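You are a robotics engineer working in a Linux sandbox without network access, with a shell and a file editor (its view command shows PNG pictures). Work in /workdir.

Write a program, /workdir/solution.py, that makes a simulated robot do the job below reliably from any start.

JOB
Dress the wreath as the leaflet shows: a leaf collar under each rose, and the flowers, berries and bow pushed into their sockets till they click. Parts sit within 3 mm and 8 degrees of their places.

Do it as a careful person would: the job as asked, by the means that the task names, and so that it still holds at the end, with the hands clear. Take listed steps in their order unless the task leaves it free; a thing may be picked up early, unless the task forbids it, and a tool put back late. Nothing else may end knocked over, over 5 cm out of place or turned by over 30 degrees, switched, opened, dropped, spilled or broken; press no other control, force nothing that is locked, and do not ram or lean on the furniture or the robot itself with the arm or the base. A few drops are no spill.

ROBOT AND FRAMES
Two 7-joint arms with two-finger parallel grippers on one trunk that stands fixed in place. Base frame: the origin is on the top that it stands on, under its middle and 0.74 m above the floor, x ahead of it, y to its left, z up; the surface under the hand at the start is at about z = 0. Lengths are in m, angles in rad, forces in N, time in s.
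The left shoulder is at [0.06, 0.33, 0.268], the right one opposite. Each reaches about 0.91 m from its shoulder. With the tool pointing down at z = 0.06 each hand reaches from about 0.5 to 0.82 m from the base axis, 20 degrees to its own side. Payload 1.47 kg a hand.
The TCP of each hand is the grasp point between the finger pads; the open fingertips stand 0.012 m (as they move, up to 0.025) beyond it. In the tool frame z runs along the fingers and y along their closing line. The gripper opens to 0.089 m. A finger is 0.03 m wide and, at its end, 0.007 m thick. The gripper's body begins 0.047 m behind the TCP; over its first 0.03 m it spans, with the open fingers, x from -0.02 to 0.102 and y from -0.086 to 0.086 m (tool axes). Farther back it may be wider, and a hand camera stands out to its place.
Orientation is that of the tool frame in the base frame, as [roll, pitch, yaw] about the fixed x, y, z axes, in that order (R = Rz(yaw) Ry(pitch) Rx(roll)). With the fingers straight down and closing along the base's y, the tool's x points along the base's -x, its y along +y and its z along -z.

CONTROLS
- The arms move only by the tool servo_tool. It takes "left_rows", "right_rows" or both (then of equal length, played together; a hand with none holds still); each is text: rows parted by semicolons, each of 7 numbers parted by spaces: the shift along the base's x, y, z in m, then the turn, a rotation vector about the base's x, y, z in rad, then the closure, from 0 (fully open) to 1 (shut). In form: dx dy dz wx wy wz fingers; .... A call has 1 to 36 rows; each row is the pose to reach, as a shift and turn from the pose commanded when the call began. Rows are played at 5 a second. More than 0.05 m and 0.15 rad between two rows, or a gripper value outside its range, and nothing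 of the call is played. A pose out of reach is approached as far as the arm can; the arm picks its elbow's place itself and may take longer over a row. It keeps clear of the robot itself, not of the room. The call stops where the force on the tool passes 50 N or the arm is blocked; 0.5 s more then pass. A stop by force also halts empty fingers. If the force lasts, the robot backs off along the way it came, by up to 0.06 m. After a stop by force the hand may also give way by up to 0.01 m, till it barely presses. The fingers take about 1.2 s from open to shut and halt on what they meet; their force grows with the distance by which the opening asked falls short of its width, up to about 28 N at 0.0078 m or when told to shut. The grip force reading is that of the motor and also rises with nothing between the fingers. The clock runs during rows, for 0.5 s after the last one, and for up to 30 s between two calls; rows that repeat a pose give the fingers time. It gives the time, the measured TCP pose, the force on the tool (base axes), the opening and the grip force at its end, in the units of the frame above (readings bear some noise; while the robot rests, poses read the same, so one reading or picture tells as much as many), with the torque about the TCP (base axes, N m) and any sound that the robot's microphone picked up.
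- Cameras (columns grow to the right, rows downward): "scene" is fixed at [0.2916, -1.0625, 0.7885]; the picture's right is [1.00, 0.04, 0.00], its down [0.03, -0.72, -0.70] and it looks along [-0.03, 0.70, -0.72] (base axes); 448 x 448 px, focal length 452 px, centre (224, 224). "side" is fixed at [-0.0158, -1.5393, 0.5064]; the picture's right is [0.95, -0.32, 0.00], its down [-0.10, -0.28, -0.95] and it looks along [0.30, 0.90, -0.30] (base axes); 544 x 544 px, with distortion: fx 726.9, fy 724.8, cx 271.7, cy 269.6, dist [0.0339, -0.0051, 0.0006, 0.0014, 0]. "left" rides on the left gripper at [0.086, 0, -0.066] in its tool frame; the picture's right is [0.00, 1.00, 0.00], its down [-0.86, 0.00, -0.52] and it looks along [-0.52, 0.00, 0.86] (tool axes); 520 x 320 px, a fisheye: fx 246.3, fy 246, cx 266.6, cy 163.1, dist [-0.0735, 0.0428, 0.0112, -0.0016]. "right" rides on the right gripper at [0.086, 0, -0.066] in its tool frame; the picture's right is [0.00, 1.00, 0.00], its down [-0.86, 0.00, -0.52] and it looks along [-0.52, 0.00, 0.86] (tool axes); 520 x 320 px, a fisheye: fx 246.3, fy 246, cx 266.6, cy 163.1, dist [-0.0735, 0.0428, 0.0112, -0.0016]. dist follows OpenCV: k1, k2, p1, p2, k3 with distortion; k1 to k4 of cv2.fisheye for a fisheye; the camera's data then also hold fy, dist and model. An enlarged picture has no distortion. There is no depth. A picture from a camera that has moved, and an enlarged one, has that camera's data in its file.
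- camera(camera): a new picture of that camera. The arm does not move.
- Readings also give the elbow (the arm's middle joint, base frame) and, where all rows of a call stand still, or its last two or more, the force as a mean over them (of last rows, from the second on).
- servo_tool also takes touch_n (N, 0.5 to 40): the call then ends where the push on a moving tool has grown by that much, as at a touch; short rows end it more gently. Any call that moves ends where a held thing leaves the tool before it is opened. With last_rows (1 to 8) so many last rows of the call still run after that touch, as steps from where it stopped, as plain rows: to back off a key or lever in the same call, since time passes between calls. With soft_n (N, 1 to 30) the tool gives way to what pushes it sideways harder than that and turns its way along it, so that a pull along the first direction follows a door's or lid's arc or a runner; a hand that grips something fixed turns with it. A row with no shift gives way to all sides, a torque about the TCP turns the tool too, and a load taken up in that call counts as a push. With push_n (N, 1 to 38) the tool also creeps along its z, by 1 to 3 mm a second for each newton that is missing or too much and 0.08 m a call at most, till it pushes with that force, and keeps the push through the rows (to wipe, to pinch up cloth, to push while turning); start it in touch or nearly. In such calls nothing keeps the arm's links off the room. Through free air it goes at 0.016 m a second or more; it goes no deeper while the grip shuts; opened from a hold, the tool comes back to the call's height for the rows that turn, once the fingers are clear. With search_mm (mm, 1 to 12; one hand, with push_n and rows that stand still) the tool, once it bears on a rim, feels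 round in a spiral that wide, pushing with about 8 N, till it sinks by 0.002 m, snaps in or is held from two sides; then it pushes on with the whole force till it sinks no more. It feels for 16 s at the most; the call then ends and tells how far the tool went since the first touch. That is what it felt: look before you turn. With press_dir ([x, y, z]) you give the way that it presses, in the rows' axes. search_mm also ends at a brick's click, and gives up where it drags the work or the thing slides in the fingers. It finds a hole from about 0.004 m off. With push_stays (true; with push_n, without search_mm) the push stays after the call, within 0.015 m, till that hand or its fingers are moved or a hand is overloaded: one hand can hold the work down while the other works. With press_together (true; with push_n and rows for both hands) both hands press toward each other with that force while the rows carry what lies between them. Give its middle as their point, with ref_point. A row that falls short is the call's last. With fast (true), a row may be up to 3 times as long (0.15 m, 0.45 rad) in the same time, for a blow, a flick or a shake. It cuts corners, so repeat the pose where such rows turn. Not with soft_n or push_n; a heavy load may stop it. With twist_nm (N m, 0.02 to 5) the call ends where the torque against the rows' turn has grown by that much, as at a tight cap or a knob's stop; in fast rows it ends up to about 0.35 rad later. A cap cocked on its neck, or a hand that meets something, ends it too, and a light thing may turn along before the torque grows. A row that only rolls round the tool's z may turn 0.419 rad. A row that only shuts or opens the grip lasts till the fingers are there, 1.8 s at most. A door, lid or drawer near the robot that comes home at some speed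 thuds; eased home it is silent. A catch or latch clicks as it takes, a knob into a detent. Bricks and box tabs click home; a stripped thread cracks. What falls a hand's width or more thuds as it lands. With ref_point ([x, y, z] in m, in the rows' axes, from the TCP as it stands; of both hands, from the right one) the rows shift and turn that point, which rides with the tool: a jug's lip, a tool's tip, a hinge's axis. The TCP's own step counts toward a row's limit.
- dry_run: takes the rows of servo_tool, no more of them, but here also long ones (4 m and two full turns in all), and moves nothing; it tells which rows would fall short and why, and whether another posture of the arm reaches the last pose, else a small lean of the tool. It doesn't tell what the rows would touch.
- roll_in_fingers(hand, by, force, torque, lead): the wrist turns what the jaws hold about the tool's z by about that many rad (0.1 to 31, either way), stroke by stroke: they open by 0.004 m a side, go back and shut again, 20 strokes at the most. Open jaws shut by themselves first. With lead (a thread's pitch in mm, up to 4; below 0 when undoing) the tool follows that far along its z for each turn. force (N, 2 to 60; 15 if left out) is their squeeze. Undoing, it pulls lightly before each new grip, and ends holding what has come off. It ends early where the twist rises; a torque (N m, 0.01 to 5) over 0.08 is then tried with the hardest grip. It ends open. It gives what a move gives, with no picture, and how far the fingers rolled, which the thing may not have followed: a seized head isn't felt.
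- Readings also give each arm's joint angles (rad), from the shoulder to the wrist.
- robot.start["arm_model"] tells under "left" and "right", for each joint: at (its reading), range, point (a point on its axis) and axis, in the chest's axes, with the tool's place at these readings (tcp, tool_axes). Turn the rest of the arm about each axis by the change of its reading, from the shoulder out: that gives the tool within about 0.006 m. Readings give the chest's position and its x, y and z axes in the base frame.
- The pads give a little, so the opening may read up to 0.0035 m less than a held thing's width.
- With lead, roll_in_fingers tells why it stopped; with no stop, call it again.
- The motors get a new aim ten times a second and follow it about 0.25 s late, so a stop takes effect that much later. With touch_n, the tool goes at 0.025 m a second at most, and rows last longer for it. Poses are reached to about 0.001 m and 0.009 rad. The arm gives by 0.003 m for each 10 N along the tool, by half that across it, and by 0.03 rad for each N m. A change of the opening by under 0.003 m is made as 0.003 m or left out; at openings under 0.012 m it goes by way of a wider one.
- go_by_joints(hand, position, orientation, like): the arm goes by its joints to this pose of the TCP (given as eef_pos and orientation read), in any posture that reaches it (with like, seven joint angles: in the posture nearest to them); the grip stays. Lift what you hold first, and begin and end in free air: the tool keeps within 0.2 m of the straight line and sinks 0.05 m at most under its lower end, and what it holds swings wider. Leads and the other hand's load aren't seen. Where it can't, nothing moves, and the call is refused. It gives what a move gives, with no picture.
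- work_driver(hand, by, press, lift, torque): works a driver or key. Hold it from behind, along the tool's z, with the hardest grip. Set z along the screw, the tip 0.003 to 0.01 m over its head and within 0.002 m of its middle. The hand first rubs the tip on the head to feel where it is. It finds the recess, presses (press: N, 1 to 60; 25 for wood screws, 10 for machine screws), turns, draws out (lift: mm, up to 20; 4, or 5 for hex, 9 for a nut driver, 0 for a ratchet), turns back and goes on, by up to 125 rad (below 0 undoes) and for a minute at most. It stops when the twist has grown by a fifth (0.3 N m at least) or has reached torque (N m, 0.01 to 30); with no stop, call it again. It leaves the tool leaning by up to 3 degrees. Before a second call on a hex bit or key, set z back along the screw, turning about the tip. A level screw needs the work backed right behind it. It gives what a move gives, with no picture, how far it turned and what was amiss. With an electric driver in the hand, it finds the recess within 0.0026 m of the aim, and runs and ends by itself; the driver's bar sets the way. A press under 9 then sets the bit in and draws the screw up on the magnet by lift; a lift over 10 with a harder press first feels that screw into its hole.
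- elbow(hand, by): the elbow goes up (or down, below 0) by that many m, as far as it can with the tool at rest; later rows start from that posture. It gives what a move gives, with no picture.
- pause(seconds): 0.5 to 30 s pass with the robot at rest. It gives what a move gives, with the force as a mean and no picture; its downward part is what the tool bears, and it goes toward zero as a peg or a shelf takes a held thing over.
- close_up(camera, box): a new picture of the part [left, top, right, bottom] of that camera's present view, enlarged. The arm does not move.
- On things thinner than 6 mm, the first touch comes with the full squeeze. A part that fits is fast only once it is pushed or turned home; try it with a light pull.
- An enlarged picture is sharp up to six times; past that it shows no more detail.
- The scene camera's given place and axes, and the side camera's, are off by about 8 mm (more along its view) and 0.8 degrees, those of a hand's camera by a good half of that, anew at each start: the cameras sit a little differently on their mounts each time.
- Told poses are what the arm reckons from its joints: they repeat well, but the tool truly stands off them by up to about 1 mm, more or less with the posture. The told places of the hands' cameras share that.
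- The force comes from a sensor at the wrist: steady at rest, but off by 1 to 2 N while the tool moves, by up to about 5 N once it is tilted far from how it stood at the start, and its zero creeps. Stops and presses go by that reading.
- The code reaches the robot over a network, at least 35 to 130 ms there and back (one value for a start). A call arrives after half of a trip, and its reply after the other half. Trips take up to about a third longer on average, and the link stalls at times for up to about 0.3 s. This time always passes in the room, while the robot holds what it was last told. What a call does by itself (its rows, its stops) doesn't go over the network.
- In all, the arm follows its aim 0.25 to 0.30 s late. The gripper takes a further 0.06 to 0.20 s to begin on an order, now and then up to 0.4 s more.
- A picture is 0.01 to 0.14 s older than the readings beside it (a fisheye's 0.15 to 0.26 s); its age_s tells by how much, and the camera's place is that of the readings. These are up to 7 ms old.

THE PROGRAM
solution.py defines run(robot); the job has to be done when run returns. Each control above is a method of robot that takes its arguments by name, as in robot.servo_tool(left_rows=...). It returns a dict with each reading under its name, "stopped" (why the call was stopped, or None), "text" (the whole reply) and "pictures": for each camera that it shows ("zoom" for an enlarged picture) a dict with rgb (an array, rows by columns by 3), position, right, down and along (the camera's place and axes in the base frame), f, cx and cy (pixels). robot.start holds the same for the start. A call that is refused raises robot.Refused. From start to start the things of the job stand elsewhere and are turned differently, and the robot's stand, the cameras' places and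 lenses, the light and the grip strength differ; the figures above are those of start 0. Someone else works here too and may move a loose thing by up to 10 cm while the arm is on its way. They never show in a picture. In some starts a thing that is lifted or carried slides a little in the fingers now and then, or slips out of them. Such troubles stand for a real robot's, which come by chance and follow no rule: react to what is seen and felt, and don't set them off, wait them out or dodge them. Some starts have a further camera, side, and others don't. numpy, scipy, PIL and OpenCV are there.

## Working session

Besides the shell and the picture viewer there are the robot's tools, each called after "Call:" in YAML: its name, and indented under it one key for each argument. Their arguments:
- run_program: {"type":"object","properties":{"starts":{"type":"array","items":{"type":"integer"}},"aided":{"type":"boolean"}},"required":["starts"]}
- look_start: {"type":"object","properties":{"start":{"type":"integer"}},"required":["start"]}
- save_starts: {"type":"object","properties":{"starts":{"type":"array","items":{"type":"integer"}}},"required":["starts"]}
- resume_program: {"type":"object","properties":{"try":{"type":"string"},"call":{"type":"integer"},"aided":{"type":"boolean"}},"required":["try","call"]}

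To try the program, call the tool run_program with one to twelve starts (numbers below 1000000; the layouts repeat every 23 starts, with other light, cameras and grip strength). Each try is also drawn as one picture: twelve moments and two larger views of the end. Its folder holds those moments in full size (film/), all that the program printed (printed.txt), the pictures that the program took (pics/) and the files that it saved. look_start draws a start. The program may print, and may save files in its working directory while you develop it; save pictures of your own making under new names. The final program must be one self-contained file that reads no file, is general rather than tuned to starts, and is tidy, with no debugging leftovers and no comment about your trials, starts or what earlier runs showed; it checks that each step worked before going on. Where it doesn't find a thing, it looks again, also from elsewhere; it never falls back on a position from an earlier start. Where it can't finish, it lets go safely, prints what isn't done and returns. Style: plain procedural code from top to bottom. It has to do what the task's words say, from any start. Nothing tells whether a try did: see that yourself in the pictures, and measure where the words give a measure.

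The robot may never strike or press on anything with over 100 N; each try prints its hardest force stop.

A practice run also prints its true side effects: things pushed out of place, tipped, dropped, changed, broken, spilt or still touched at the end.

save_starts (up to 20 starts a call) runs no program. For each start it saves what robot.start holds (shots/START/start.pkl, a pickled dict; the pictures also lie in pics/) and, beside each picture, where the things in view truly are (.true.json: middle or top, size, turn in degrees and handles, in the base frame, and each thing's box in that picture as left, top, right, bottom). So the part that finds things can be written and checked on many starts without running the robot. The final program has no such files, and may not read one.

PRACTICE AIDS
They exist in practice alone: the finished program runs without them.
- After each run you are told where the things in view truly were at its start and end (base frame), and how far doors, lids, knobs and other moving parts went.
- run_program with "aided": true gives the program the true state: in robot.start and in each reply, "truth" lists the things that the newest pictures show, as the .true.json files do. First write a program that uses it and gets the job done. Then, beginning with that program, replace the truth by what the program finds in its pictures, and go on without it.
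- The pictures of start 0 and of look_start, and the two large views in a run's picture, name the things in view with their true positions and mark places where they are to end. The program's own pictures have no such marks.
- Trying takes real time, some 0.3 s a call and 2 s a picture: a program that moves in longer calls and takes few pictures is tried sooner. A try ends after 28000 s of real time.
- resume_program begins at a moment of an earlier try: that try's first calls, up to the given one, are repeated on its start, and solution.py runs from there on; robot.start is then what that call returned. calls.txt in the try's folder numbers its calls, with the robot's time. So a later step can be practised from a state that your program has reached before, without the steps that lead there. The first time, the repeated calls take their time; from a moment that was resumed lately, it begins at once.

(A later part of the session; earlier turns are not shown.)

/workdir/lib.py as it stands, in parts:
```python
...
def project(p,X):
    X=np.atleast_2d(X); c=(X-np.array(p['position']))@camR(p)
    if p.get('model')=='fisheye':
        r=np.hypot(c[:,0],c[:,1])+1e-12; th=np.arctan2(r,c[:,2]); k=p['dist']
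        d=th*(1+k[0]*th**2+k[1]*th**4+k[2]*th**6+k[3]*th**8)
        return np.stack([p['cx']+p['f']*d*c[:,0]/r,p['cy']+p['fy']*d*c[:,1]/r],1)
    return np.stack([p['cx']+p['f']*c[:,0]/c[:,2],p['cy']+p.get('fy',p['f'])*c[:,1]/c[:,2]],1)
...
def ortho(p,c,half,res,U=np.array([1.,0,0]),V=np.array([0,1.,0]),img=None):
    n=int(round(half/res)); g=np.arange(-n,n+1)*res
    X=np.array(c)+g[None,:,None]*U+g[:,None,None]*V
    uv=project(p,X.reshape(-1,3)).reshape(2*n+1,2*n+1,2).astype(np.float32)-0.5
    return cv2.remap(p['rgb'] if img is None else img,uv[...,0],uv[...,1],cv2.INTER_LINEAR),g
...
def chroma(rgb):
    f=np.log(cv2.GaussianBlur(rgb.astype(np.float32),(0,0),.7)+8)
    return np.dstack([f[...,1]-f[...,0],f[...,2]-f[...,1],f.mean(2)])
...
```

```bash
cd /workdir && cat lib.py && cat cal0.py
```

```text
import numpy as np, cv2, pickle, time
from scipy.spatial.transform import Rotation as Rot
np.set_printoptions(precision=4,suppress=True,linewidth=160)
def down(yaw=0.0):
    return Rot.from_euler('z',yaw).as_matrix()@np.diag([-1.,1,-1])
def rpy(R): return [float(a) for a in Rot.from_matrix(R).as_euler('xyz')]
def rv(v): return Rot.from_rotvec(np.array(v,float)).as_matrix()
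def camR(p): return np.stack([p['right'],p['down'],p['along']],1)
def project(p,X):
    X=np.atleast_2d(X); c=(X-np.array(p['position']))@camR(p)
    if p.get('model')=='fisheye':
        r=np.hypot(c[:,0],c[:,1])+1e-12; th=np.arctan2(r,c[:,2]); k=p['dist']
        d=th*(1+k[0]*th**2+k[1]*th**4+k[2]*th**6+k[3]*th**8)
        return np.stack([p['cx']+p['f']*d*c[:,0]/r,p['cy']+p['fy']*d*c[:,1]/r],1)
    return np.stack([p['cx']+p['f']*c[:,0]/c[:,2],p['cy']+p.get('fy',p['f'])*c[:,1]/c[:,2]],1)
class Bot:
    def __init__(s,robot):
        s.r=robot; s.last=dict(robot.start); s.grip={'left':0.,'right':0.}; s.log=[]; s.cams=dict(robot.start.get('pictures',{}))
    def upd(s,r):
        s.last.update({k:v for k,v in r.items() if k!='pictures'}); return r
    def pose(s,h):
        return np.array(s.last[h+'_eef_pos']),Rot.from_euler('xyz',s.last[h+'_orientation']).as_matrix()
    def joints(s,h,p,R,**k):
        return s.upd(s.r.go_by_joints(hand=h,position=[float(a) for a in p],orientation=rpy(R),**k))
    def rows(s,h,p,R,g,step=0.04,turn=0.14,hold=0):
        p0,R0=s.pose(h)
        d=np.zeros(3) if p is None else np.array(p)-p0
        w=np.zeros(3) if R is None else Rot.from_matrix(R@R0.T).as_rotvec()
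        n=int(max(1,np.ceil(np.linalg.norm(d)/step),np.ceil(np.linalg.norm(w)/turn)))
        fr=list(np.arange(1,n+1)/n)+[1]*hold
        return ';'.join(' '.join('%.5f'%a for a in [*(d*f),*(w*f),g]) for f in fr)
    def move(s,h,p=None,R=None,g=None,step=0.04,turn=0.14,hold=0,**k):
        if g is not None: s.grip[h]=g
        return s.upd(s.r.servo_tool(**{h+'_rows':s.rows(h,p,R,s.grip[h],step,turn,hold)},**k))
    def rel(s,h,d,**k):
        return s.move(h,s.pose(h)[0]+np.array(d),**k)
    def cam(s,c):
        r=s.upd(s.r.camera(camera=c)); s.cams[c]=r['pictures'][c]; return r['pictures'][c]
    def zoom(s,c,box):
        r=s.upd(s.r.close_up(camera=c,box=[int(round(b)) for b in box])); return r['pictures']['zoom']
    def now(s,c):
        p=dict(s.cams[c])
        if c in('left','right'):
            t,R=s.pose(c); C=R@np.array([[0,1,0],[-.856,0,-.517],[-.517,0,.856]]).T
            p.update(position=t+R@[.086,0,-.066],right=C[:,0],down=C[:,1],along=C[:,2])
        return p
    def zoomat(s,c,X,rad):
        p=s.now(c); uv=project(p,X)[0]; h=rad/np.linalg.norm(np.array(X)-p['position'])*p['f']
        H,W=p['rgb'].shape[:2]
        return s.zoom(c,[max(0,uv[0]-h),max(0,uv[1]-h),min(W,uv[0]+h),min(H,uv[1]+h)])
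    def show(s,h,tag=''):
        l=s.last; print(tag,'t',l['clock'],l[h+'_eef_pos'],l[h+'_orientation'],'F',l[h+'_ft_force'],'T',l[h+'_wrist_torque'],'w',l[h+'_grip_width'],l[h+'_grip_force'],'stop',l['stopped'],
           [x for x in l['text'].split('\n') if not x.startswith(('left','right','chest','clock','stopped'))])
    def truth(s,X,r=0.08):
        return [(t['name'],t['centre'],t['yaw'],t['tilt']) for t in s.last.get('truth',[]) if np.linalg.norm(np.array(t['centre'][:2])-np.array(X[:2]))<r]
def fk(m,q,chest=np.array([0,0,0.268]),full=False):
    R=np.eye(3); t=np.zeros(3); ax=[]; pt=[]
    for a,p,d in zip(np.array(m['axis']),np.array(m['point']),np.array(q)-np.array(m['at'])):
        a=a/np.linalg.norm(a); ax.append(R@a); pt.append(R@p+t+chest)
        Q=rv(a*d); t=R@(p-Q@p)+t; R=R@Q
    P=R@np.array(m['tcp'])+t+chest; T=R@np.array(m['tool_axes']).T
    return (P,T,np.array(ax),np.array(pt)) if full else (P,T)
def ik(m,P,R,q0,rest=None,it=150):
    q=np.array(q0,float); lim=np.array(m['range'])
    for i in range(it):
        p,T,ax,pt=fk(m,q,full=True)
        e=np.r_[P-p,0.3*Rot.from_matrix(R@T.T).as_rotvec()]
        J=np.vstack([np.cross(ax,p-pt).T,0.3*ax.T])
        Ji=J.T@np.linalg.inv(J@J.T+1e-4*np.eye(6))
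        dq=Ji@e
        if rest is not None and i<it-20:
            g=np.zeros(7); g[2]=-q[2]; g[4]=-0.3*q[4]; dq+=(np.eye(7)-Ji@J)@g*0.3
        q=np.clip(q+dq*min(1,0.3/(abs(dq).max()+1e-9)),lim[:,0],lim[:,1])
    return q,np.linalg.norm(e)
def fixed(p,d):
    C=camR(p); u,_,vt=np.linalg.svd(C); C=u@vt; q=dict(p); C2=C@rv(d[3:6])
    q.update(position=np.array(p['position'])+C@d[:3],right=C2[:,0],down=C2[:,1],along=C2[:,2]); return q
def ortho(p,c,half,res,U=np.array([1.,0,0]),V=np.array([0,1.,0]),img=None):
    n=int(round(half/res)); g=np.arange(-n,n+1)*res
    X=np.array(c)+g[None,:,None]*U+g[:,None,None]*V
    uv=project(p,X.reshape(-1,3)).reshape(2*n+1,2*n+1,2).astype(np.float32)-0.5
    return cv2.remap(p['rgb'] if img is None else img,uv[...,0],uv[...,1],cv2.INTER_LINEAR),g
def ray(p,uv):
    uv=np.atleast_2d(uv); d=np.c_[(uv[:,0]-p['cx'])/p['f'],(uv[:,1]-p['cy'])/p['f'],np.ones(len(uv))]@camR(p).T
    return d/np.linalg.norm(d,axis=1)[:,None]
def onz(p,uv,z):
    d=ray(p,uv); return np.array(p['position'])+d*((z-p['position'][2])/d[:,2])[:,None]
def natural(b,h,P,R):
    m=b.r.start['arm_model'][h] if 'arm_model' in b.r.start else pickle.load(open('/workdir/shots/0/start.pkl','rb'))['arm_model'][h]
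    sh=np.array(m['point'][0]); az=np.arctan2(P[1]-sh[1],P[0]-sh[0]); s=m['axis'][0][2]; best=None
    for q7 in(0,-2,2):
        q,e=ik(m,np.array(P),R,[az*s,0,0,1.5,0,1,q7],rest=1,it=60)
        if best is None or e<best[1]-1e-4: best=(q,e)
        if e<1e-4: break
    return [float(a) for a in best[0]]
def go(b,h,P,R): return b.joints(h,P,R,like=natural(b,h,P,R))
MOUNT=np.array([[0,1,0],[-.856,0,-.517],[-.517,0,.856]]).T
def sock(k,c=(.3291,-.2403)):
    a=np.pi+np.r_[0,np.linspace(.5838,2*np.pi-.5838,13)][k]; return np.array([c[0]+.13*np.cos(a),c[1]+.13*np.sin(a),.046]),a
def find_wreath(pics):
    res=.005; c=np.array([.35,-.15,.03]); num=0; 
    k=np.arange(-36,37)*res; rr=np.hypot(*np.meshgrid(k,k))
    K=((rr>.10)&(rr<.15)).astype(np.float32); K=K/K.sum(); K2=(rr<.08).astype(np.float32); K-=K2/K2.sum()
    best=0
    for p in pics:
        f=p['rgb'].astype(np.float32)+6
        m=(f[...,1]>.9*f[...,0])&(f[...,1]>1.2*f[...,2])
        o,g=ortho(p,c,.6,res,img=m.astype(np.float32)); best=np.maximum(best,o)
    s=cv2.filter2D(best,-1,K); _,mx,_,(i,j)=cv2.minMaxLoc(s)
    return c[:2]+[g[i],g[j]],mx
def chroma(rgb):
    f=np.log(cv2.GaussianBlur(rgb.astype(np.float32),(0,0),.7)+8)
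    return np.dstack([f[...,1]-f[...,0],f[...,2]-f[...,1],f.mean(2)])
def find_wreath(pics):
    res=.005; c=np.array([.35,-.15,.03])
    k=np.arange(-36,37)*res; rr=np.hypot(*np.meshgrid(k,k))
    K=((rr>.10)&(rr<.15)).astype(np.float32); K=K/K.sum(); K2=(rr<.08).astype(np.float32); K-=K2/K2.sum()
    best=0
    for p in pics:
        f=chroma(p['rgb']); o,g=ortho(p,c,.25,res,img=f); ok=o[...,2]>np.log(70); ref=np.median(o[ok],0); f=f-ref
        m=(f[...,0]>.12)&(f[...,1]<.1)&(f[...,2]<-.2)&(p['rgb'][...,1]>20)
        o,g=ortho(p,c,.6,res,img=m.astype(np.float32)); best=np.maximum(best,o)
    s=cv2.filter2D(best,-1,K); _,mx,_,(i,j)=cv2.minMaxLoc(s)
    return c[:2]+[g[i],g[j]],round(mx,2)
from lib import *
from scipy.optimize import least_squares
import sys
V=pickle.load(open(sys.argv[1],'rb'))
res=0.0004
g=np.arange(-20,21)*res; rr=np.hypot(*np.meshgrid(g,g))
T=cv2.GaussianBlur(((rr>.003)&(rr<.0058)).astype(np.float32)-0.5*(rr<.0028).astype(np.float32),(0,0),1.5)
def find(p,X,w):
    o,gg=ortho(p,X,w+.008,res); G=o[...,1].astype(np.float32)
    if G.min()==0 and (G==0).mean()>.05: return None
    s=cv2.matchTemplate(G,T,cv2.TM_CCOEFF_NORMED); _,mx,_,(i,j)=cv2.minMaxLoc(s)
    if mx<.6 or not(0<i<s.shape[1]-1 and 0<j<s.shape[0]-1): return None
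    sub=lambda a,b,c:(a-c)/2/(a-2*b+c)
    return X+[gg[i+20]+res*sub(*s[j,i-1:i+2]),gg[j+20]+res*sub(*s[j-1:j+2,i]),0]
for hand in('right','left'):
    P=[v[2] for v in V if v[0]==hand]
    x=np.r_[np.zeros(6),.33,-.24,.045,.128,0,np.radians(33)]
    def S(x):
        a=np.pi+x[10]+np.r_[0,np.linspace(x[11],2*np.pi-x[11],13)]; return np.c_[x[6]+x[9]*np.cos(a),x[7]+x[9]*np.sin(a),np.full(14,x[8])]
    for w in(.014,.005,.003):
        obs=[]
        for n,p in enumerate(P):
            q=fixed(p,x[:6])
            for k,X in enumerate(S(x)):
                Y=find(q,X,w)
                if Y is not None: obs.append((n,k,project(q,Y)[0]))
        def f(x):
            Q=[project(fixed(p,x[:6]),S(x)) for p in P]
            return np.r_[np.concatenate([Q[n][k]-uv for n,k,uv in obs]),x[:3]/.004*.3,x[3:6]/.008*.3]
        r=least_squares(f,x,loss='soft_l1',f_scale=.5); x=r.x; e=f(x)[:-6].reshape(-1,2)
        print(hand,len(obs),x,'rms',e.std(),np.median(abs(e)))
    o=np.array([(n,k) for n,k,_ in obs])
    print('per view',[e[o[:,0]==n].mean(0).round(2).tolist() for n in range(len(P))])
    print('sd',np.sqrt(np.diag(np.linalg.inv(r.jac.T@r.jac)))*.3*1000)
    # per-socket offsets
    for k in range(14):
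        D=[onz(fixed(P[n],x[:6]),uv,x[8])[0]-S(x)[k] for n,kk,uv in obs if kk==k]
        print(k,(np.median(D,0)[:2]*1000).round(2),end=' ')
    print(); np.save(f'cal_{hand}.npy',x)
```

```bash
cd /workdir && cat caldata.py && cat solution.py && cat mont.py && cat tab.py && ls runs data v | head -120
```

```text
# calibrates the survey runs; writes data/S.pkl with corrected pictures
from lib import *
from scipy.optimize import least_squares
import glob,os
res=0.0004
g=np.arange(-20,21)*res; rr=np.hypot(*np.meshgrid(g,g))
T=cv2.GaussianBlur(((rr>.003)&(rr<.0058)).astype(np.float32)-0.5*(rr<.0028).astype(np.float32),(0,0),1.5)
def find(p,X,w):
    o,gg=ortho(p,X,w+.008,res); G=o[...,1].astype(np.float32)
    if (G==0).mean()>.05: return None
    s=cv2.matchTemplate(G,T,cv2.TM_CCOEFF_NORMED); _,mx,_,(i,j)=cv2.minMaxLoc(s)
    if mx<.6 or not(0<i<s.shape[1]-1 and 0<j<s.shape[0]-1): return None
    sub=lambda a,b,c:(a-c)/2/(a-2*b+c)
    return X+[gg[i+20]+res*sub(*s[j,i-1:i+2]),gg[j+20]+res*sub(*s[j-1:j+2,i]),0]
A=np.pi+np.r_[0,np.linspace(.5838,2*np.pi-.5838,13)]
def S(x): return np.c_[x[6]+.13*np.cos(A+x[9]),x[7]+.13*np.sin(A+x[9]),np.full(14,x[8])]
os.makedirs('data',exist_ok=True)
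for s in range(23):
    V=pickle.load(open(glob.glob(f'runs/00[789]_start{s}/views.pkl')[0],'rb')); line=f'{s}'
    for hand in('left','right'):
        P=[p for h,p in V['cal'] if h==hand]
        c,_=find_wreath(P[:1]); x=np.r_[np.zeros(6),c,.046,0]
        for w in(.016,.005,.003):
            obs=[(n,k,project(q,Y)[0]) for n,p in enumerate(P) for q in [fixed(p,x[:6])] for k,X in enumerate(S(x)) for Y in[find(q,X,w)] if Y is not None]
            def f(x):
                Q=[project(fixed(p,x[:6]),S(x)) for p in P]
                return np.r_[np.concatenate([Q[n][k]-uv for n,k,uv in obs]),x[:3]/.004*.3,x[3:6]/.008*.3,(x[8]-.046)/.001*.3]
            x=least_squares(f,x,loss='soft_l1',f_scale=.5).x; e=f(x)[:-7]
        line+=f' {hand[0]} {len(P)} {len(obs)} {(x[6:]*1000).round(1)} {e.std():.2f}'
        V[hand]=x
    print(line)
    for k in('over','tiles'): V[k]=[fixed(p,x[:6]) for p in V[k]]
    V['cal']=[(h,fixed(p,V[h][:6])) for h,p in V['cal']]
    pickle.dump(V,open(f'data/{s}.pkl','wb'))
import sys; sys.path.insert(0,'/workdir')
from lib import *
def run(robot):
    b=Bot(robot); out={'truth':robot.start.get('truth'),'cal':[],'over':[],'tiles':[]}
    c,_=find_wreath([robot.start['pictures']['scene']]); c=np.r_[c,.046]; out['c']=c
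    def settle(): b.upd(robot.pause(seconds=.5))
    def cal(h,az):
        for yaw,tilt,d in [(0,0,.2),(120,0,.2),(-120,0,.2),(0,25,.17)]:
            R=down(np.radians(yaw+az))@rv([0,np.radians(tilt),0]); P=c-R[:,2]*d*(tilt==0)+(tilt>0)*np.array([0,0,d])
            try: go(b,h,P,R)
            except robot.Refused as e: print('refused',h,yaw,tilt); continue
            settle(); out['cal'].append((h,b.zoom(h,[110,0,420,310])))
    go(b,'right',[.2,-.62,.3],down(2))
    cal('left',115)
    go(b,'left',[.25,.40,.33],down(np.pi))
    cal('right',195)
    for F,azs,tiles in[(c+[0.02,-.33,-.02],(0,100,220),[(-.09,.07),(.09,.07),(-.09,-.07),(.09,-.07)]),(c+[0,.33,-.02],(-20,-110),[(-.1,0),(.1,0)])]:
        for az in azs:
            a=np.radians(az); u=np.array([np.cos(a),np.sin(a),0])
            try: go(b,'right',F+u*.1+[0,0,.24],down(a+np.pi))
            except robot.Refused as e: print('refused',az); continue
            settle(); out['over'].append(b.cam('right'))
            for t in tiles:
                try: out['tiles'].append(b.zoomat('right',F+[*t,0],.11))
                except robot.Refused as e: print('refused',e)
    pickle.dump(out,open('views.pkl','wb'))
import sys
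from PIL import Image, ImageDraw
def mont(files,out,cols=3,size=None,label=True):
    ims=[Image.open(f).convert('RGB') for f in files]
    if size: ims=[im.resize((size,int(size*im.height/im.width)),Image.LANCZOS) for im in ims]
    w=max(i.width for i in ims);h=max(i.height for i in ims)
    rows=(len(ims)+cols-1)//cols
    W=Image.new('RGB',(w*min(cols,len(ims)),h*rows))
    for i,im in enumerate(ims):
        W.paste(im,((i%cols)*w,(i//cols)*h))
        if label: ImageDraw.Draw(W).text(((i%cols)*w+3,(i//cols)*h+3),files[i].split('/')[-1],fill=(255,255,0))
    W.save(out)
if __name__=='__main__':
    mont(sys.argv[4:],sys.argv[1],int(sys.argv[2]),int(sys.argv[3]) or None)
import json,glob,sys,pickle
for s in map(int,sys.argv[1:]):
    T={}
    for f in glob.glob(f'shots/{s}/pics/*.true.json'):
        for t in json.load(open(f))['things']:
            T[(t['name'],tuple(t['centre']))]=t
    d=pickle.load(open(f'shots/{s}/start.pkl','rb'))
    print('== start',s,len(T),'L',d['left_eef_pos'],'R',d['right_eef_pos'],list(d['pictures']), d['pictures']['scene']['position'])
    for k in sorted(T):
        t=T[k]; print('  ',t['name'],t['centre'],t['yaw'],t['tilt'],t['foot_top_z'], {a:b for a,b in t.items() if a not in('name','centre','yaw','tilt','foot_top_z','box','size')} or '', t['size'] if s==0 or t['name'] not in ('leaf collar','yellow mum','berry pick','pink rose','cream rose','purple rose') else '')
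data:
0.pkl
1.pkl
10.pkl
11.pkl
12.pkl
13.pkl
14.pkl
15.pkl
16.pkl
17.pkl
18.pkl
19.pkl
2.pkl
20.pkl
21.pkl
22.pkl
3.pkl
4.pkl
5.pkl
6.pkl
7.pkl
8.pkl
9.pkl

runs:
003_start0
004_start0
004_start1
004_start2
004_start3
005_start0
006_start0
007_start3
008_start0
008_start1
008_start10
008_start11
008_start12
008_start2
008_start4
008_start5
008_start6
008_start7
008_start8
008_start9
009_start13
009_start14
009_start15
009_start16
009_start17
009_start18
009_start19
009_start20
009_start21
009_start22

v:
l0.png
m.png
s0.png
scenes.png
scenes2.png
```

```bash
cd /workdir && python3 - <<'E'
import pickle,numpy as np
D=pickle.load(open('data/0.pkl','rb'))
print(D.keys()); print(D['truth'][0]); print(D['left'],D['right'])
for p in D['over']: print({k:(np.round(v,3) if k!='rgb' and k!='model' else None) for k,v in p.items() if k in('position','along','age_s')})
print({k:v for k,v in D['tiles'][0].items() if k!='rgb'})
E
cat shots/0/pics/*scene.true.json | head -c 1500; ls shots/0 shots/0/pics
```

```text
dict_keys(['truth', 'cal', 'over', 'tiles', 'c', 'left', 'right'])
{'name': 'leaf collar', 'centre': [0.22, 0.04, 0.016], 'size': [0.074, 0.074, 0.014], 'yaw': -90.0, 'tilt': 0, 'foot_top_z': [0.009, 0.023]}
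[ 0.00072599  0.00349606 -0.00720473  0.00315608 -0.00182702  0.00894214
  0.3309948  -0.23963453  0.04714173  0.00048826] [ 0.00140824  0.00065396 -0.00201792  0.00226287  0.0054074  -0.00046178
  0.32908566 -0.24021711  0.04600561 -0.0014356 ]
{'position': array([ 0.536, -0.596,  0.334]), 'along': array([-0.512, -0.005, -0.859]), 'age_s': np.float64(0.186)}
{'position': array([ 0.319, -0.41 ,  0.334]), 'along': array([ 0.097, -0.51 , -0.855]), 'age_s': np.float64(0.211)}
{'position': array([ 0.206, -0.714,  0.334]), 'along': array([ 0.393,  0.339, -0.855]), 'age_s': np.float64(0.198)}
{'position': array([ 0.505, -0.001,  0.334]), 'along': array([-0.487,  0.173, -0.856]), 'age_s': np.float64(0.211)}
{'position': array([ 0.265, -0.11 ,  0.334]), 'along': array([ 0.172,  0.49 , -0.855]), 'age_s': np.float64(0.21)}
{'position': array([ 0.53637546, -0.59610906,  0.33446671]), 'right': array([ 0.00245233, -0.99998828,  0.00417552]), 'down': array([-8.58896012e-01,  3.21957753e-05,  5.12150017e-01]), 'along': array([-0.51214415, -0.00484229, -0.85888586]), 'f': 836.2, 'cx': 431.9, 'cy': 66.6, 'age_s': 0.187}
{"time_s": 0.0, "things": [{"name": "leaf collar", "centre": [0.22, 0.04, 0.016], "size": [0.074, 0.074, 0.014], "yaw": -90.0, "tilt": 0, "foot_top_z": [0.009, 0.023], "box": [202, 137, 227, 153]}, {"name": "leaf collar", "centre": [0.144, 0.173, 0.014], "size": [0.074, 0.074, 0.014], "yaw": -56.0, "tilt": 12, "foot_top_z": [-0.003, 0.031], "box": [181, 113, 205, 127]}, {"name": "leaf collar", "centre": [0.389, 0.013, 0.016], "size": [0.074, 0.074, 0.014], "yaw": 155.0, "tilt": 0, "foot_top_z": [0.009, 0.023], "box": [260, 145, 286, 160]}, {"name": "leaf collar", "centre": [0.398, 0.168, 0.016], "size": [0.074, 0.074, 0.014], "yaw": 100.0, "tilt": 0, "foot_top_z": [0.009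, 0.023], "box": [261, 116, 286, 129]}, {"name": "leaf collar", "centre": [0.507, 0.034, 0.016], "size": [0.074, 0.074, 0.014], "yaw": -110.0, "tilt": 16, "foot_top_z": [-0.004, 0.035], "box": [300, 141, 325, 158]}, {"name": "leaf collar", "centre": [0.499, 0.148, 0.016], "size": [0.074, 0.074, 0.014], "yaw": -7.0, "tilt": 0, "foot_top_z": [0.009, 0.023], "box": [295, 120, 320, 134]}, {"name": "yellow mum", "centre": [0.19, -0.07, 0.031], "size": [0.041, 0.041, 0.04], "yaw": -90.0, "tilt": 0, "foot_top_z": [0.011, 0.051], "box": [193, 155, 209, 167]}, {"name": "purple rose", "centre": [0.553, -0.488, 0.023], "size": [0.049, 0.049, 0.046], "yaw": 54.0, "tilt": 180, "foot_top_z": [0.0, 0.046], "box": [345, 288, 372, 311]}, {"name": "berry pick", "centre": [0.407, -0.44, 0.031], "size": [0.039, 0.039, 0.044], "yashots/0:
pics
start.pkl

shots/0/pics:
000_left.json
000_left.png
000_left.true.json
000_right.json
000_right.png
000_right.true.json
000_scene.json
000_scene.png
000_scene.true.json
000_side.json
000_side.png
000_side.true.json
```

View /workdir/start0/pics/000_scene.png

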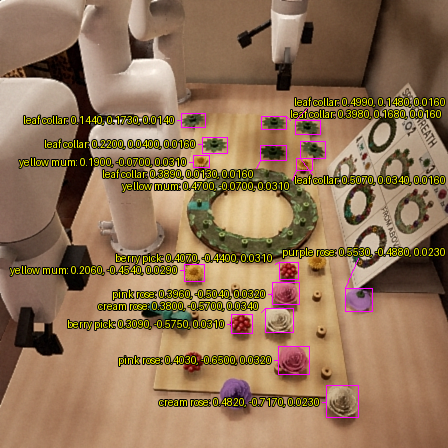

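```bash
cd /workdir && python3 - <<'E'
import pickle,numpy as np,cv2
from lib import *
D=pickle.load(open('data/0.pkl','rb'))
ims=[p['rgb'] for p in D['over']]+[np.zeros_like(D['over'][0]['rgb'])]
m=np.vstack([np.hstack(ims[i:i+2]) for i in (0,2,4)])
cv2.imwrite('v/m.png',m[...,::-1])
E
```

```text
(no output)
```

View /workdir/v/m.png

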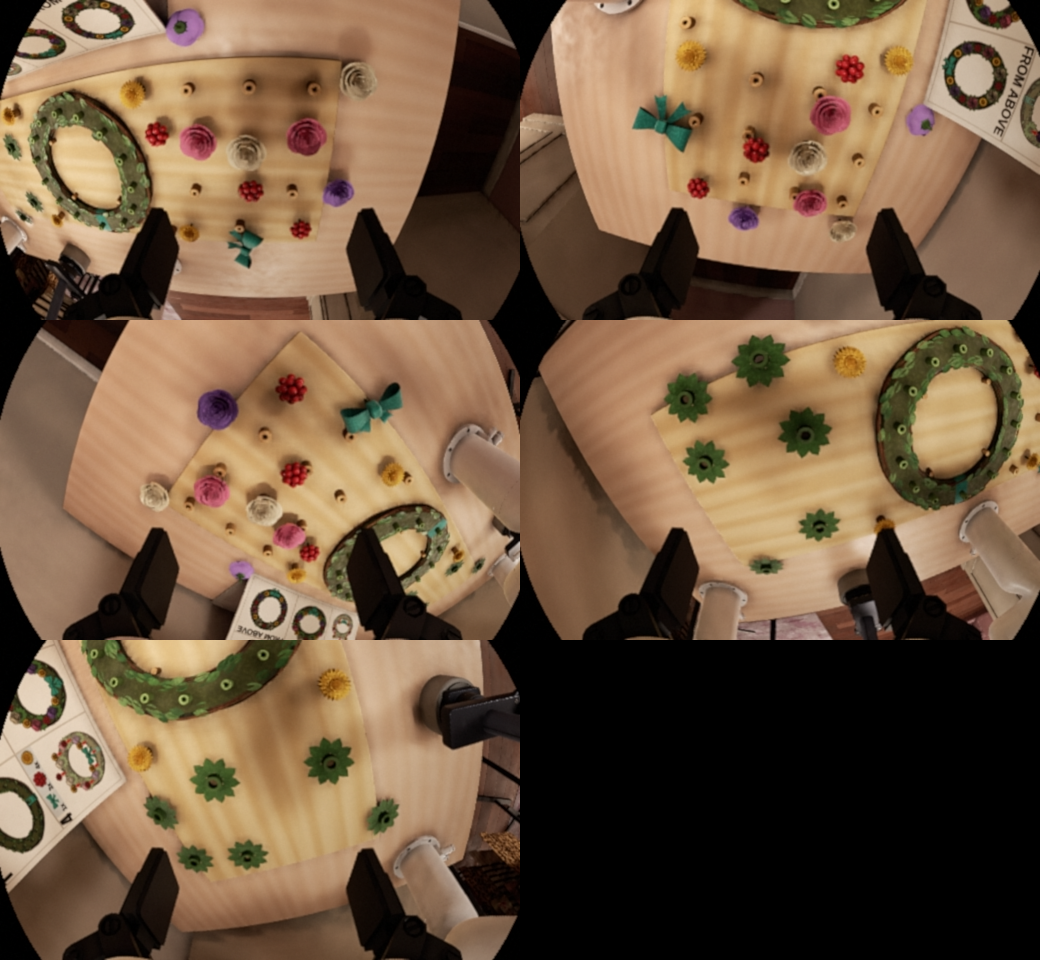

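```bash
cd /workdir && python3 - <<'E'
import pickle,numpy as np,cv2
from lib import *
ims=[]
for s in range(24):
    if s==23: ims.append(np.zeros_like(ims[0])); break
    D=pickle.load(open(f'data/{s}.pkl','rb'))
    c=D['right'][6:8]
    o,g=ortho(D['over'][0],[c[0]+.03,c[1]-.33,.03],.25,.0016)
    o=o.copy(); cv2.putText(o,str(s),(3,14),0,.5,(255,255,0),1); ims.append(o)
m=np.vstack([np.hstack(ims[i:i+6]) for i in range(0,24,6)])
cv2.imwrite('v/m.png',m[...,::-1]); print(m.shape)
E
```

```text
(1252, 1878, 3)
```

View /workdir/v/m.png

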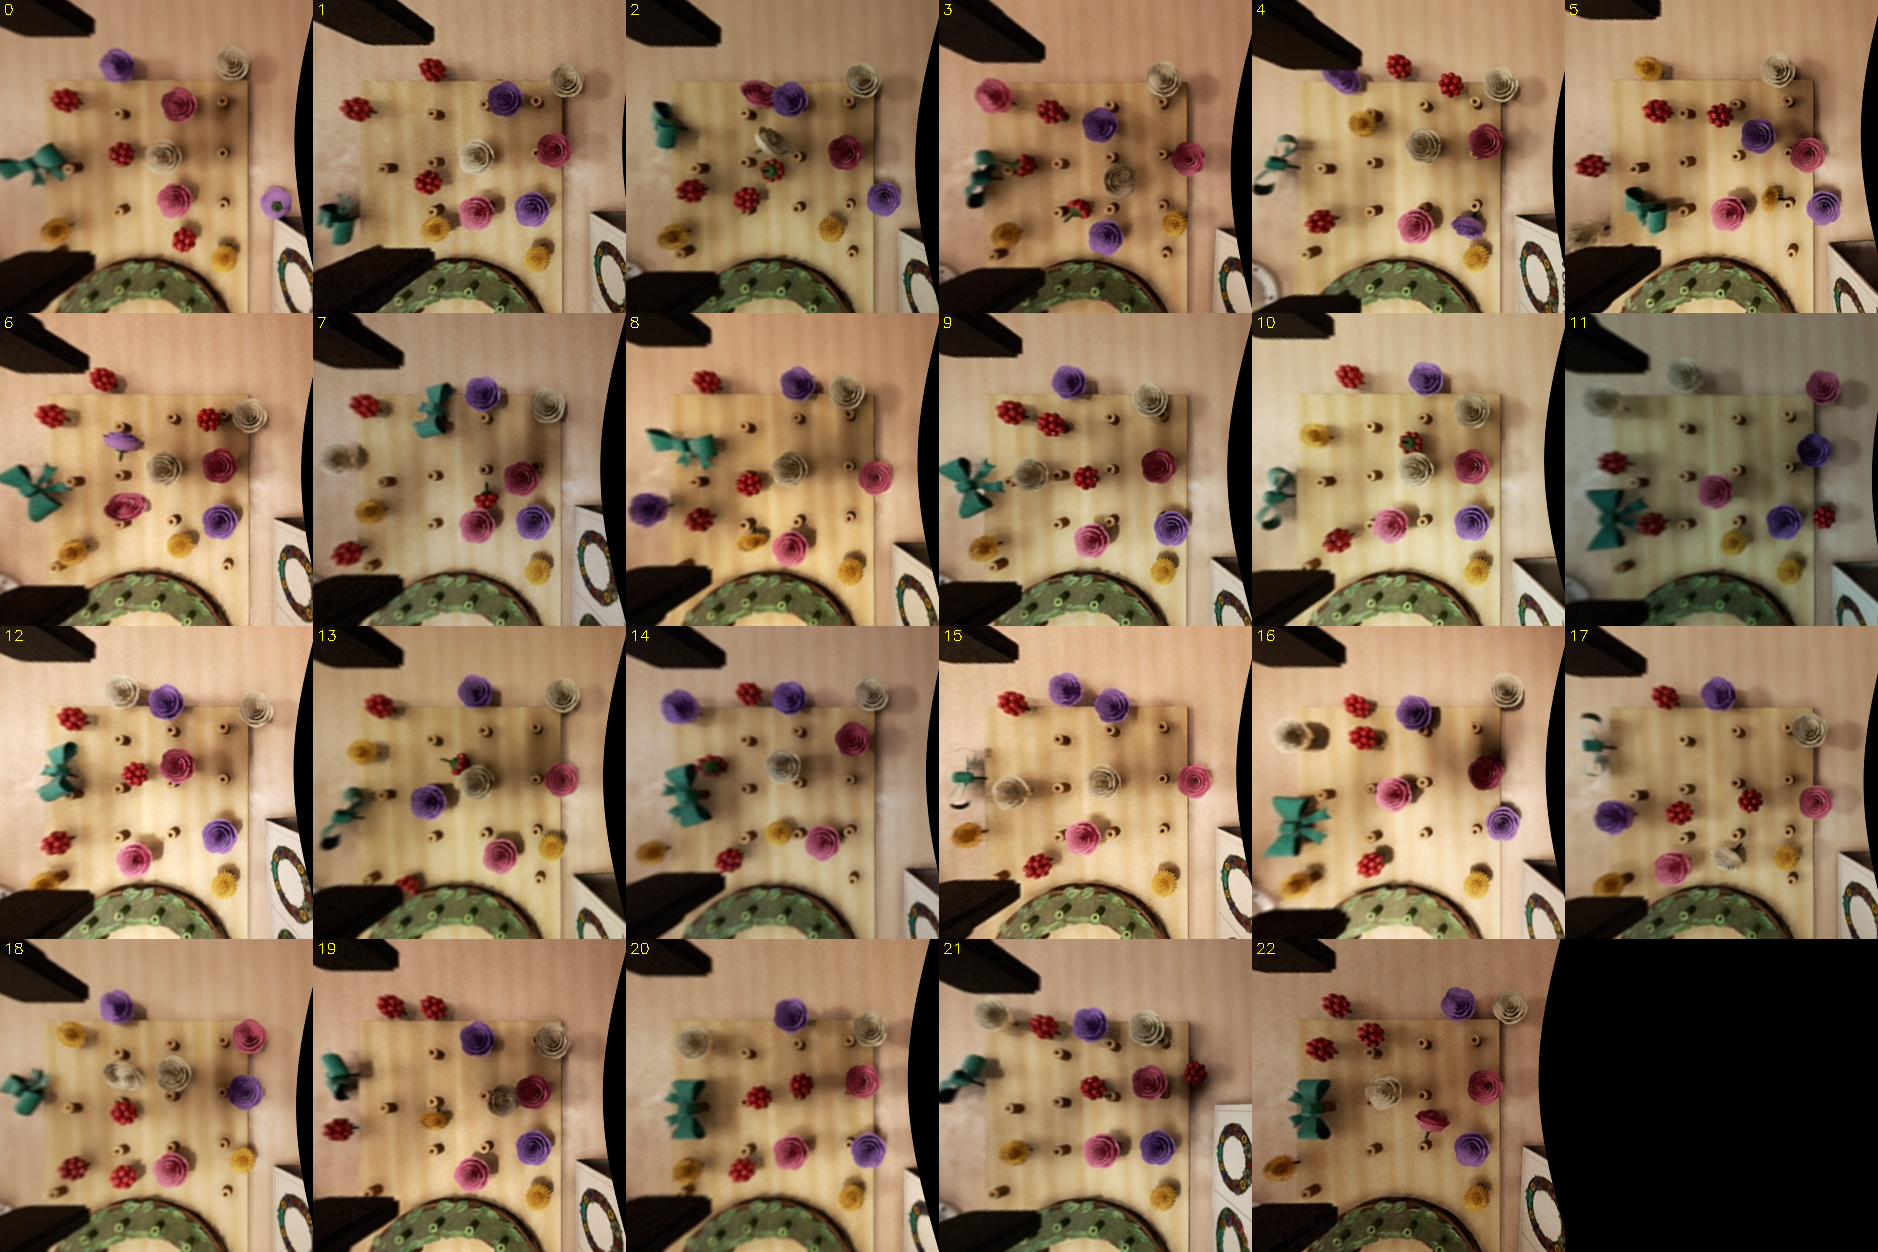

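```bash
cd /workdir && cat > bowcrop.py <<'E'
import pickle,numpy as np,cv2,sys
from lib import *
def look(p,X,rad,n=200):
    d=np.array(X)-p['position']; d/=np.linalg.norm(d); U=np.cross(d,[0,0,1.]); U/=np.linalg.norm(U); V=np.cross(d,U)
    return ortho(p,X,rad,2*rad/n,U,V)[0]
def teal(p):
    f=chroma(p['rgb']); ref=np.median(f[f[...,2]>np.log(70)],0); f=f-ref
    return ((f[...,0]>.5)&(f[...,1]>.15)&(p['rgb'][...,1]>25)).astype(np.float32)
if __name__=='__main__':
  rows=[];out={}
  for s in range(23):
    D=pickle.load(open(f'data/{s}.pkl','rb')); c=D['right'][6:8]; c0=np.array([c[0],c[1]-.33,.03])
    v=0
    for p in D['over'][:3]: o,g=ortho(p,c0,.25,.003,img=teal(p)); v=v+o
    v[g>.17]=0
    _,_,_,(i,j)=cv2.minMaxLoc(cv2.GaussianBlur(v,(0,0),8)); X=c0+[g[i],g[j],0]; out[s]=X
    ims=[]
    for k in range(3):
        T=D['tiles'][4*k:4*k+4]; cand=[look(p,X,.07) for p in T]
        ims.append(min(cand,key=lambda o:(o.sum(2)==0).mean()))
    r=np.hstack(ims); cv2.putText(r,str(s),(3,14),0,.5,(255,255,0),1); rows.append(r)
  rows.append(rows[0]*0); pickle.dump(out,open('data/bowpos.pk','wb'))
  m=np.vstack([np.hstack(rows[i:i+3]) for i in range(0,24,3)]); cv2.imwrite('v/m.png',m[...,::-1]); print({s:out[s][:2].round(2).tolist() for s in out})
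E
python3 bowcrop.py
```

```text
{0: [0.08, -0.82], 1: [0.13, -0.77], 2: [0.08, -0.82], 3: [0.08, -0.82], 4: [0.08, -0.82], 5: [0.08, -0.82], 6: [0.08, -0.82], 7: [0.08, -0.82], 8: [0.08, -0.82], 9: [0.08, -0.82], 10: [0.08, -0.82], 11: [0.08, -0.82], 12: [0.08, -0.82], 13: [0.08, -0.82], 14: [0.08, -0.82], 15: [0.08, -0.82], 16: [0.08, -0.82], 17: [0.13, -0.82], 18: [0.08, -0.82], 19: [0.08, -0.82], 20: [0.08, -0.82], 21: [0.08, -0.82], 22: [0.08, -0.82]}
```

View /workdir/v/m.png

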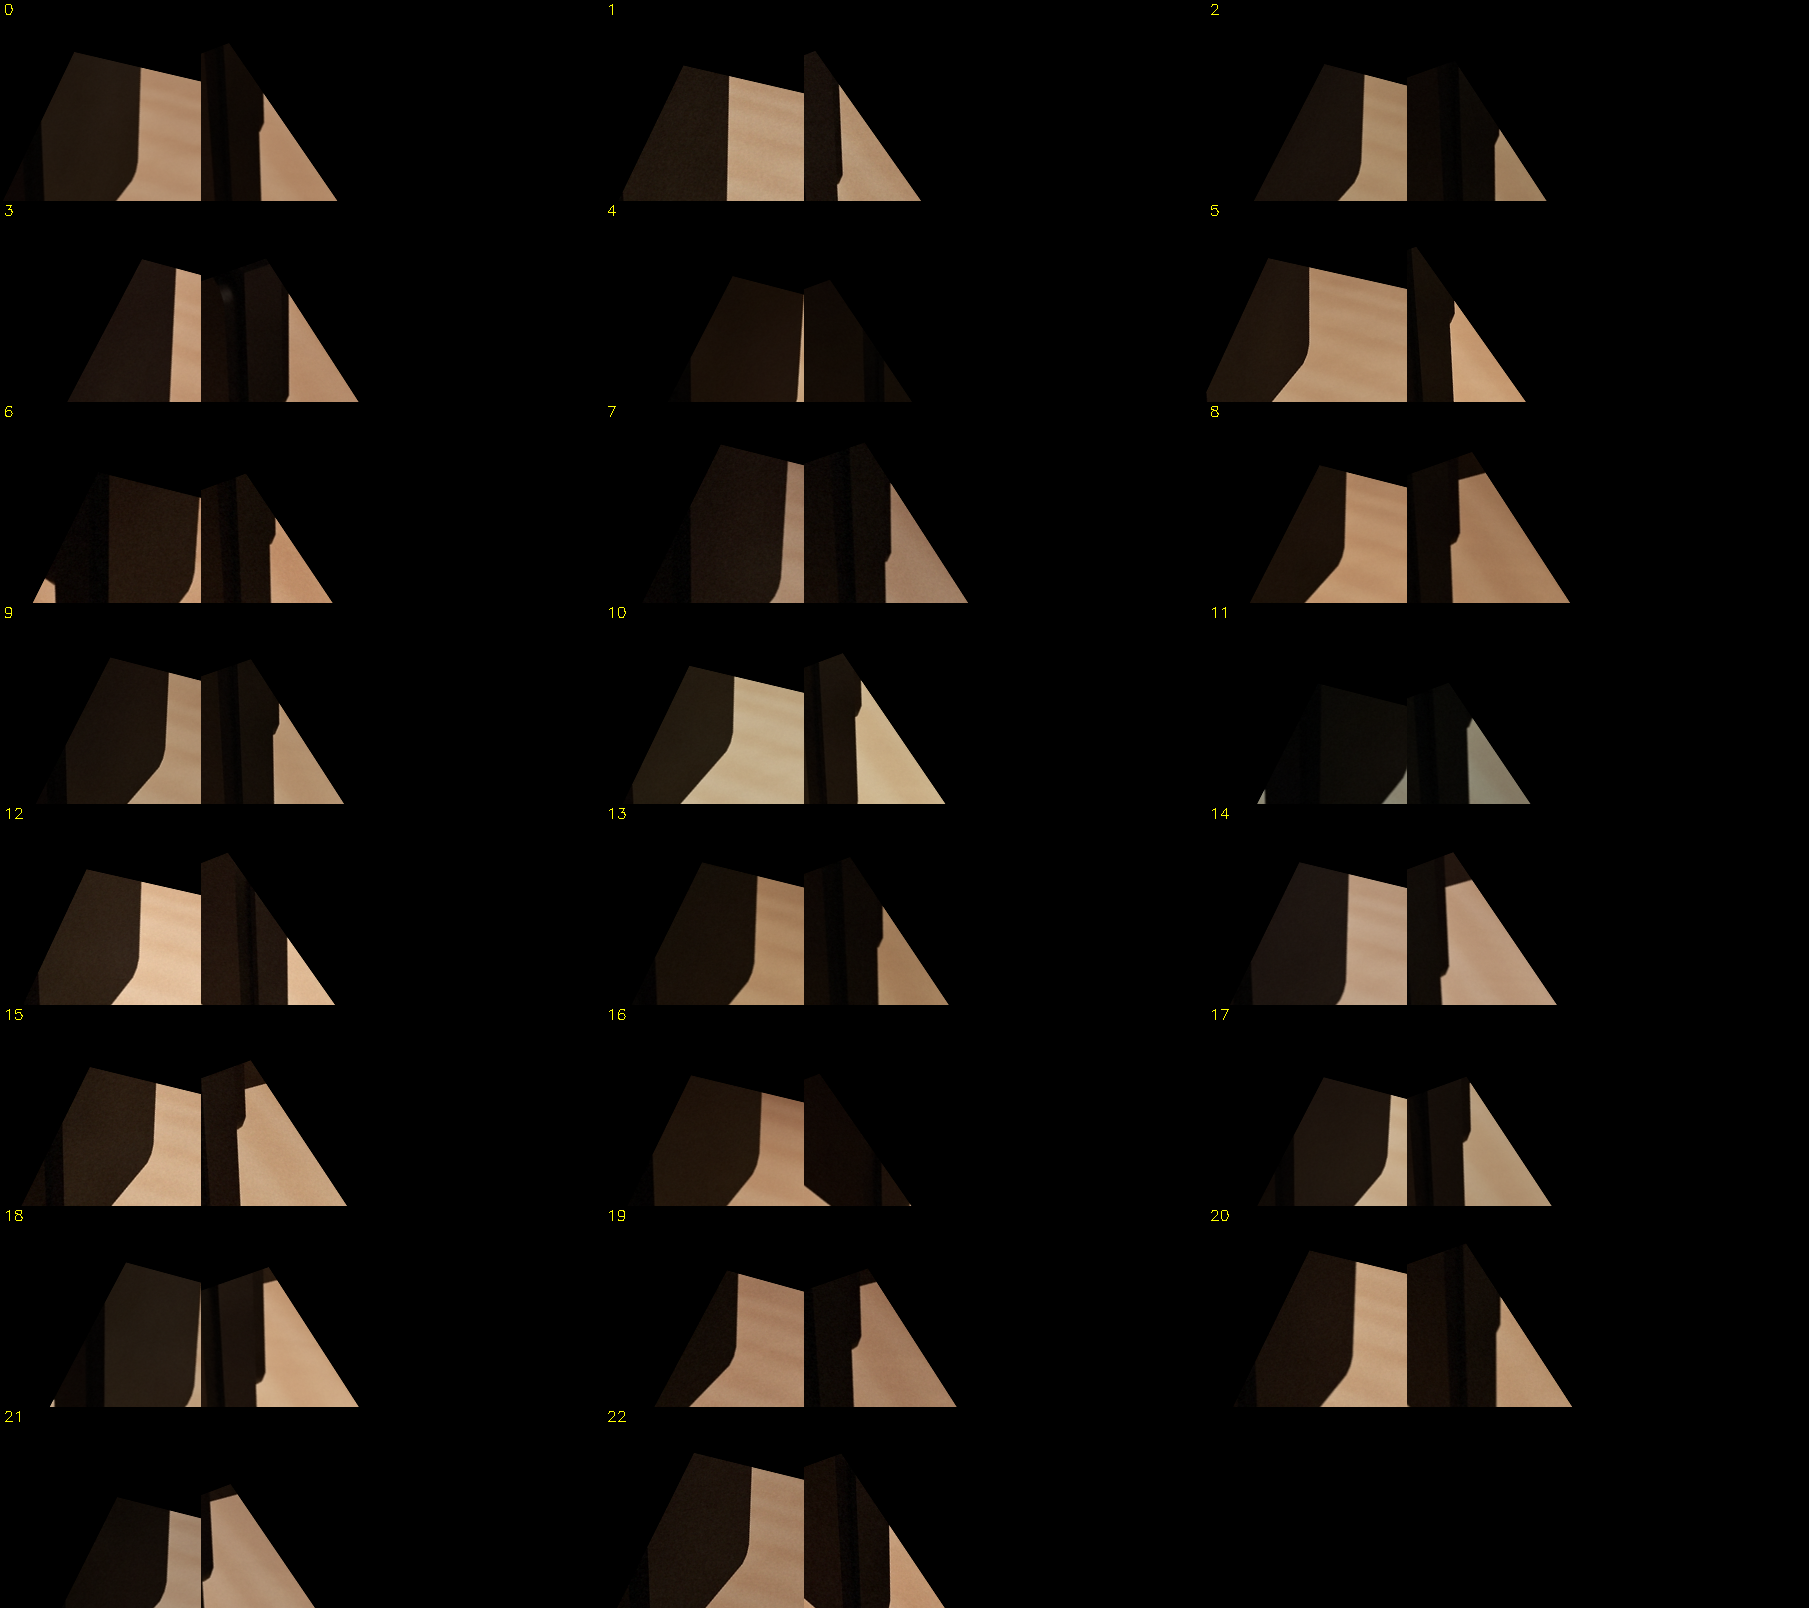

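```bash
cd /workdir && cat > colstat.py <<'E'
import pickle,numpy as np,cv2,sys
from lib import *
import matplotlib; matplotlib.use('Agg'); import matplotlib.pyplot as plt
C={}
def add(k,v): C.setdefault(k,[]).append(v)
rng=np.random.default_rng(0)
bow={0:(30,162),6:(30,490-313),9:(970-939,488-313),11:(1610-1565,520-313),12:(58,772-626),14:(686-626,795-626),16:(1292-1252,825-626),20:(686-626,1108-939),22:(1312-1252,1108-939)}
for s in range(23):
    D=pickle.load(open(f'data/{s}.pkl','rb')); c=D['right'][6:8]
    for p in D['tiles']:
        f=chroma(p['rgb'])
        def samp(X):
            uv=project(p,X); ok=(uv>2).all(1)&(uv<np.array(f.shape[1::-1])-2).all(1); uv=uv[ok].astype(int); v=f[uv[:,1],uv[:,0]]; return v
        B=samp(np.c_[rng.uniform(-.17,.17,3000)+c[0],rng.choice([-1,1],3000)*rng.uniform(.17,.45,3000)+c[1],np.full(3000,.009)])
        B=B[B[:,2]>np.log(60)]
        if len(B)<100: continue
        ref=np.median(B,0); add('ref',ref[None])
        add('board',(B-ref)[:40])
        B=samp(np.c_[rng.uniform(-.25,.25,1000)+c[0],-rng.uniform(.52,.6,1000)+c[1],np.zeros(1000)]); add('table',(B[B[:,2]>np.log(60)]-ref)[:30])
        for t in D['truth']:
            if t['tilt']>20: continue
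            if t['name']=='leaf collar':
                a=rng.uniform(0,7,30); X=t['centre']+np.c_[np.cos(a),np.sin(a),0*a]*.022
            else: X=np.array(t['centre'])+[0,0,.009]+rng.uniform(-1,1,(30,3))*[.012,.012,.004]
            v=samp(X); add(t['name'],v-ref)
        if s in bow:
            X=np.array([c[0]+.03-.25+bow[s][0]*.0016,c[1]-.33-.25+bow[s][1]*.0016,.03])+rng.uniform(-1,1,(40,3))*.005; add('bow',samp(X)-ref)
        X=np.array([c[0]+.135,c[1]-.42,.016])+rng.uniform(-1,1,(10,3))*.005; add('holder',samp(X)-ref)
C={k:np.vstack(v) for k,v in C.items()}
print('ref',np.percentile(C.pop('ref'),[1,50,99],axis=0))
col={'board':'burlywood','table':'salmon','leaf collar':'g','yellow mum':'gold','berry pick':'r','pink rose':'hotpink','purple rose':'purple','cream rose':'c','bow':'teal','holder':'k'}
fig,ax=plt.subplots(1,2,figsize=(18,9))
for k,v in C.items():
    print(k,len(v),np.percentile(v,[5,50,95],axis=0).T.round(2).tolist())
    v=v[rng.permutation(len(v))[:2500]]; v=v[v[:,2]>-1.6]
    ax[0].scatter(v[:,0],v[:,1],s=2,c=col[k]); ax[1].scatter(v[:,2],v[:,1],s=2,c=col[k])
ax[0].grid(); ax[1].grid(); plt.tight_layout(); plt.savefig('v/m.png',dpi=90)
E
python3 colstat.py
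```

```text
Traceback (most recent call last):
  File "/workdir/colstat.py", line 3, in <module>
    import matplotlib; matplotlib.use('Agg'); import matplotlib.pyplot as plt
    ^^^^^^^^^^^^^^^^^
ModuleNotFoundError: No module named 'matplotlib'
```

```bash
cd /workdir && python3 - <<'E'
s=open('colstat.py').read()
s=s.replace("import matplotlib; matplotlib.use('Agg'); import matplotlib.pyplot as plt\n","")
s=s[:s.index("col={")]+'''col={'board':(200,170,110),'table':(250,150,130),'leaf collar':(0,160,0),'yellow mum':(255,220,0),'berry pick':(255,0,0),'pink rose':(255,100,200),'purple rose':(150,50,220),'cream rose':(255,255,255),'bow':(0,200,200),'holder':(90,90,255)}
im=np.zeros((700,1400,3),np.uint8)
for t in np.arange(-2,2.1,.5):
    for o in(0,700):
        cv2.line(im,(o+int(400+t*220),0),(o+int(400+t*220),700),(50,50,50)); 
    cv2.line(im,(0,int(380-t*220)),(1400,int(380-t*220)),(50,50,50))
for k,v in C.items():
    print(k,len(v),np.percentile(v,[5,50,95],axis=0).T.round(2).tolist())
    v=v[rng.permutation(len(v))[:4000]]; v=v[v[:,2]>-1.6]
    for o,i in((0,0),(700,2)):
        im[np.clip(380-v[:,1]*220,0,699).astype(int),o+np.clip(400+v[:,i]*220,0,699).astype(int)]=col[k]
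cv2.imwrite('v/m.png',im[...,::-1]); pickle.dump(C,open('data/col.pk','wb'))
'''
open('colstat.py','w').write(s)
E
python3 colstat.py
```

```text
ref [[-0.2874 -0.4313  4.6978]
 [-0.1862 -0.3591  4.9887]
 [-0.054  -0.2487  5.2733]]
board 14720 [[-0.23, 0.0, 0.1], [-0.18, -0.0, 0.32], [-0.67, 0.0, 0.19]]
table 4038 [[-0.07, -0.01, 0.04], [0.07, 0.12, 0.15], [-0.13, 0.05, 0.22]]
leaf collar 8873 [[0.28, 0.42, 0.52], [-0.51, -0.29, -0.09], [-1.42, -0.78, -0.5]]
yellow mum 2974 [[-0.45, -0.21, -0.06], [-1.22, -0.7, -0.43], [-1.33, -0.51, -0.11]]
berry pick 5045 [[-1.84, -1.46, -0.66], [0.11, 0.35, 0.47], [-2.15, -1.29, -0.4]]
pink rose 7017 [[-1.3, -0.79, -0.44], [0.4, 0.55, 0.69], [-1.48, -0.7, -0.19]]
cream rose 5912 [[-0.12, -0.01, 0.08], [-0.15, 0.01, 0.13], [-0.94, -0.32, 0.09]]
bow 1775 [[0.34, 0.98, 1.2], [-0.03, 0.16, 0.21], [-1.81, -0.73, -0.28]]
holder 926 [[-0.45, -0.16, 0.02], [-0.43, -0.16, 0.53], [-1.55, -0.43, -0.01]]
purple rose 2755 [[-0.61, -0.3, -0.12], [0.72, 0.96, 1.31], [-1.48, -0.75, -0.21]]
```

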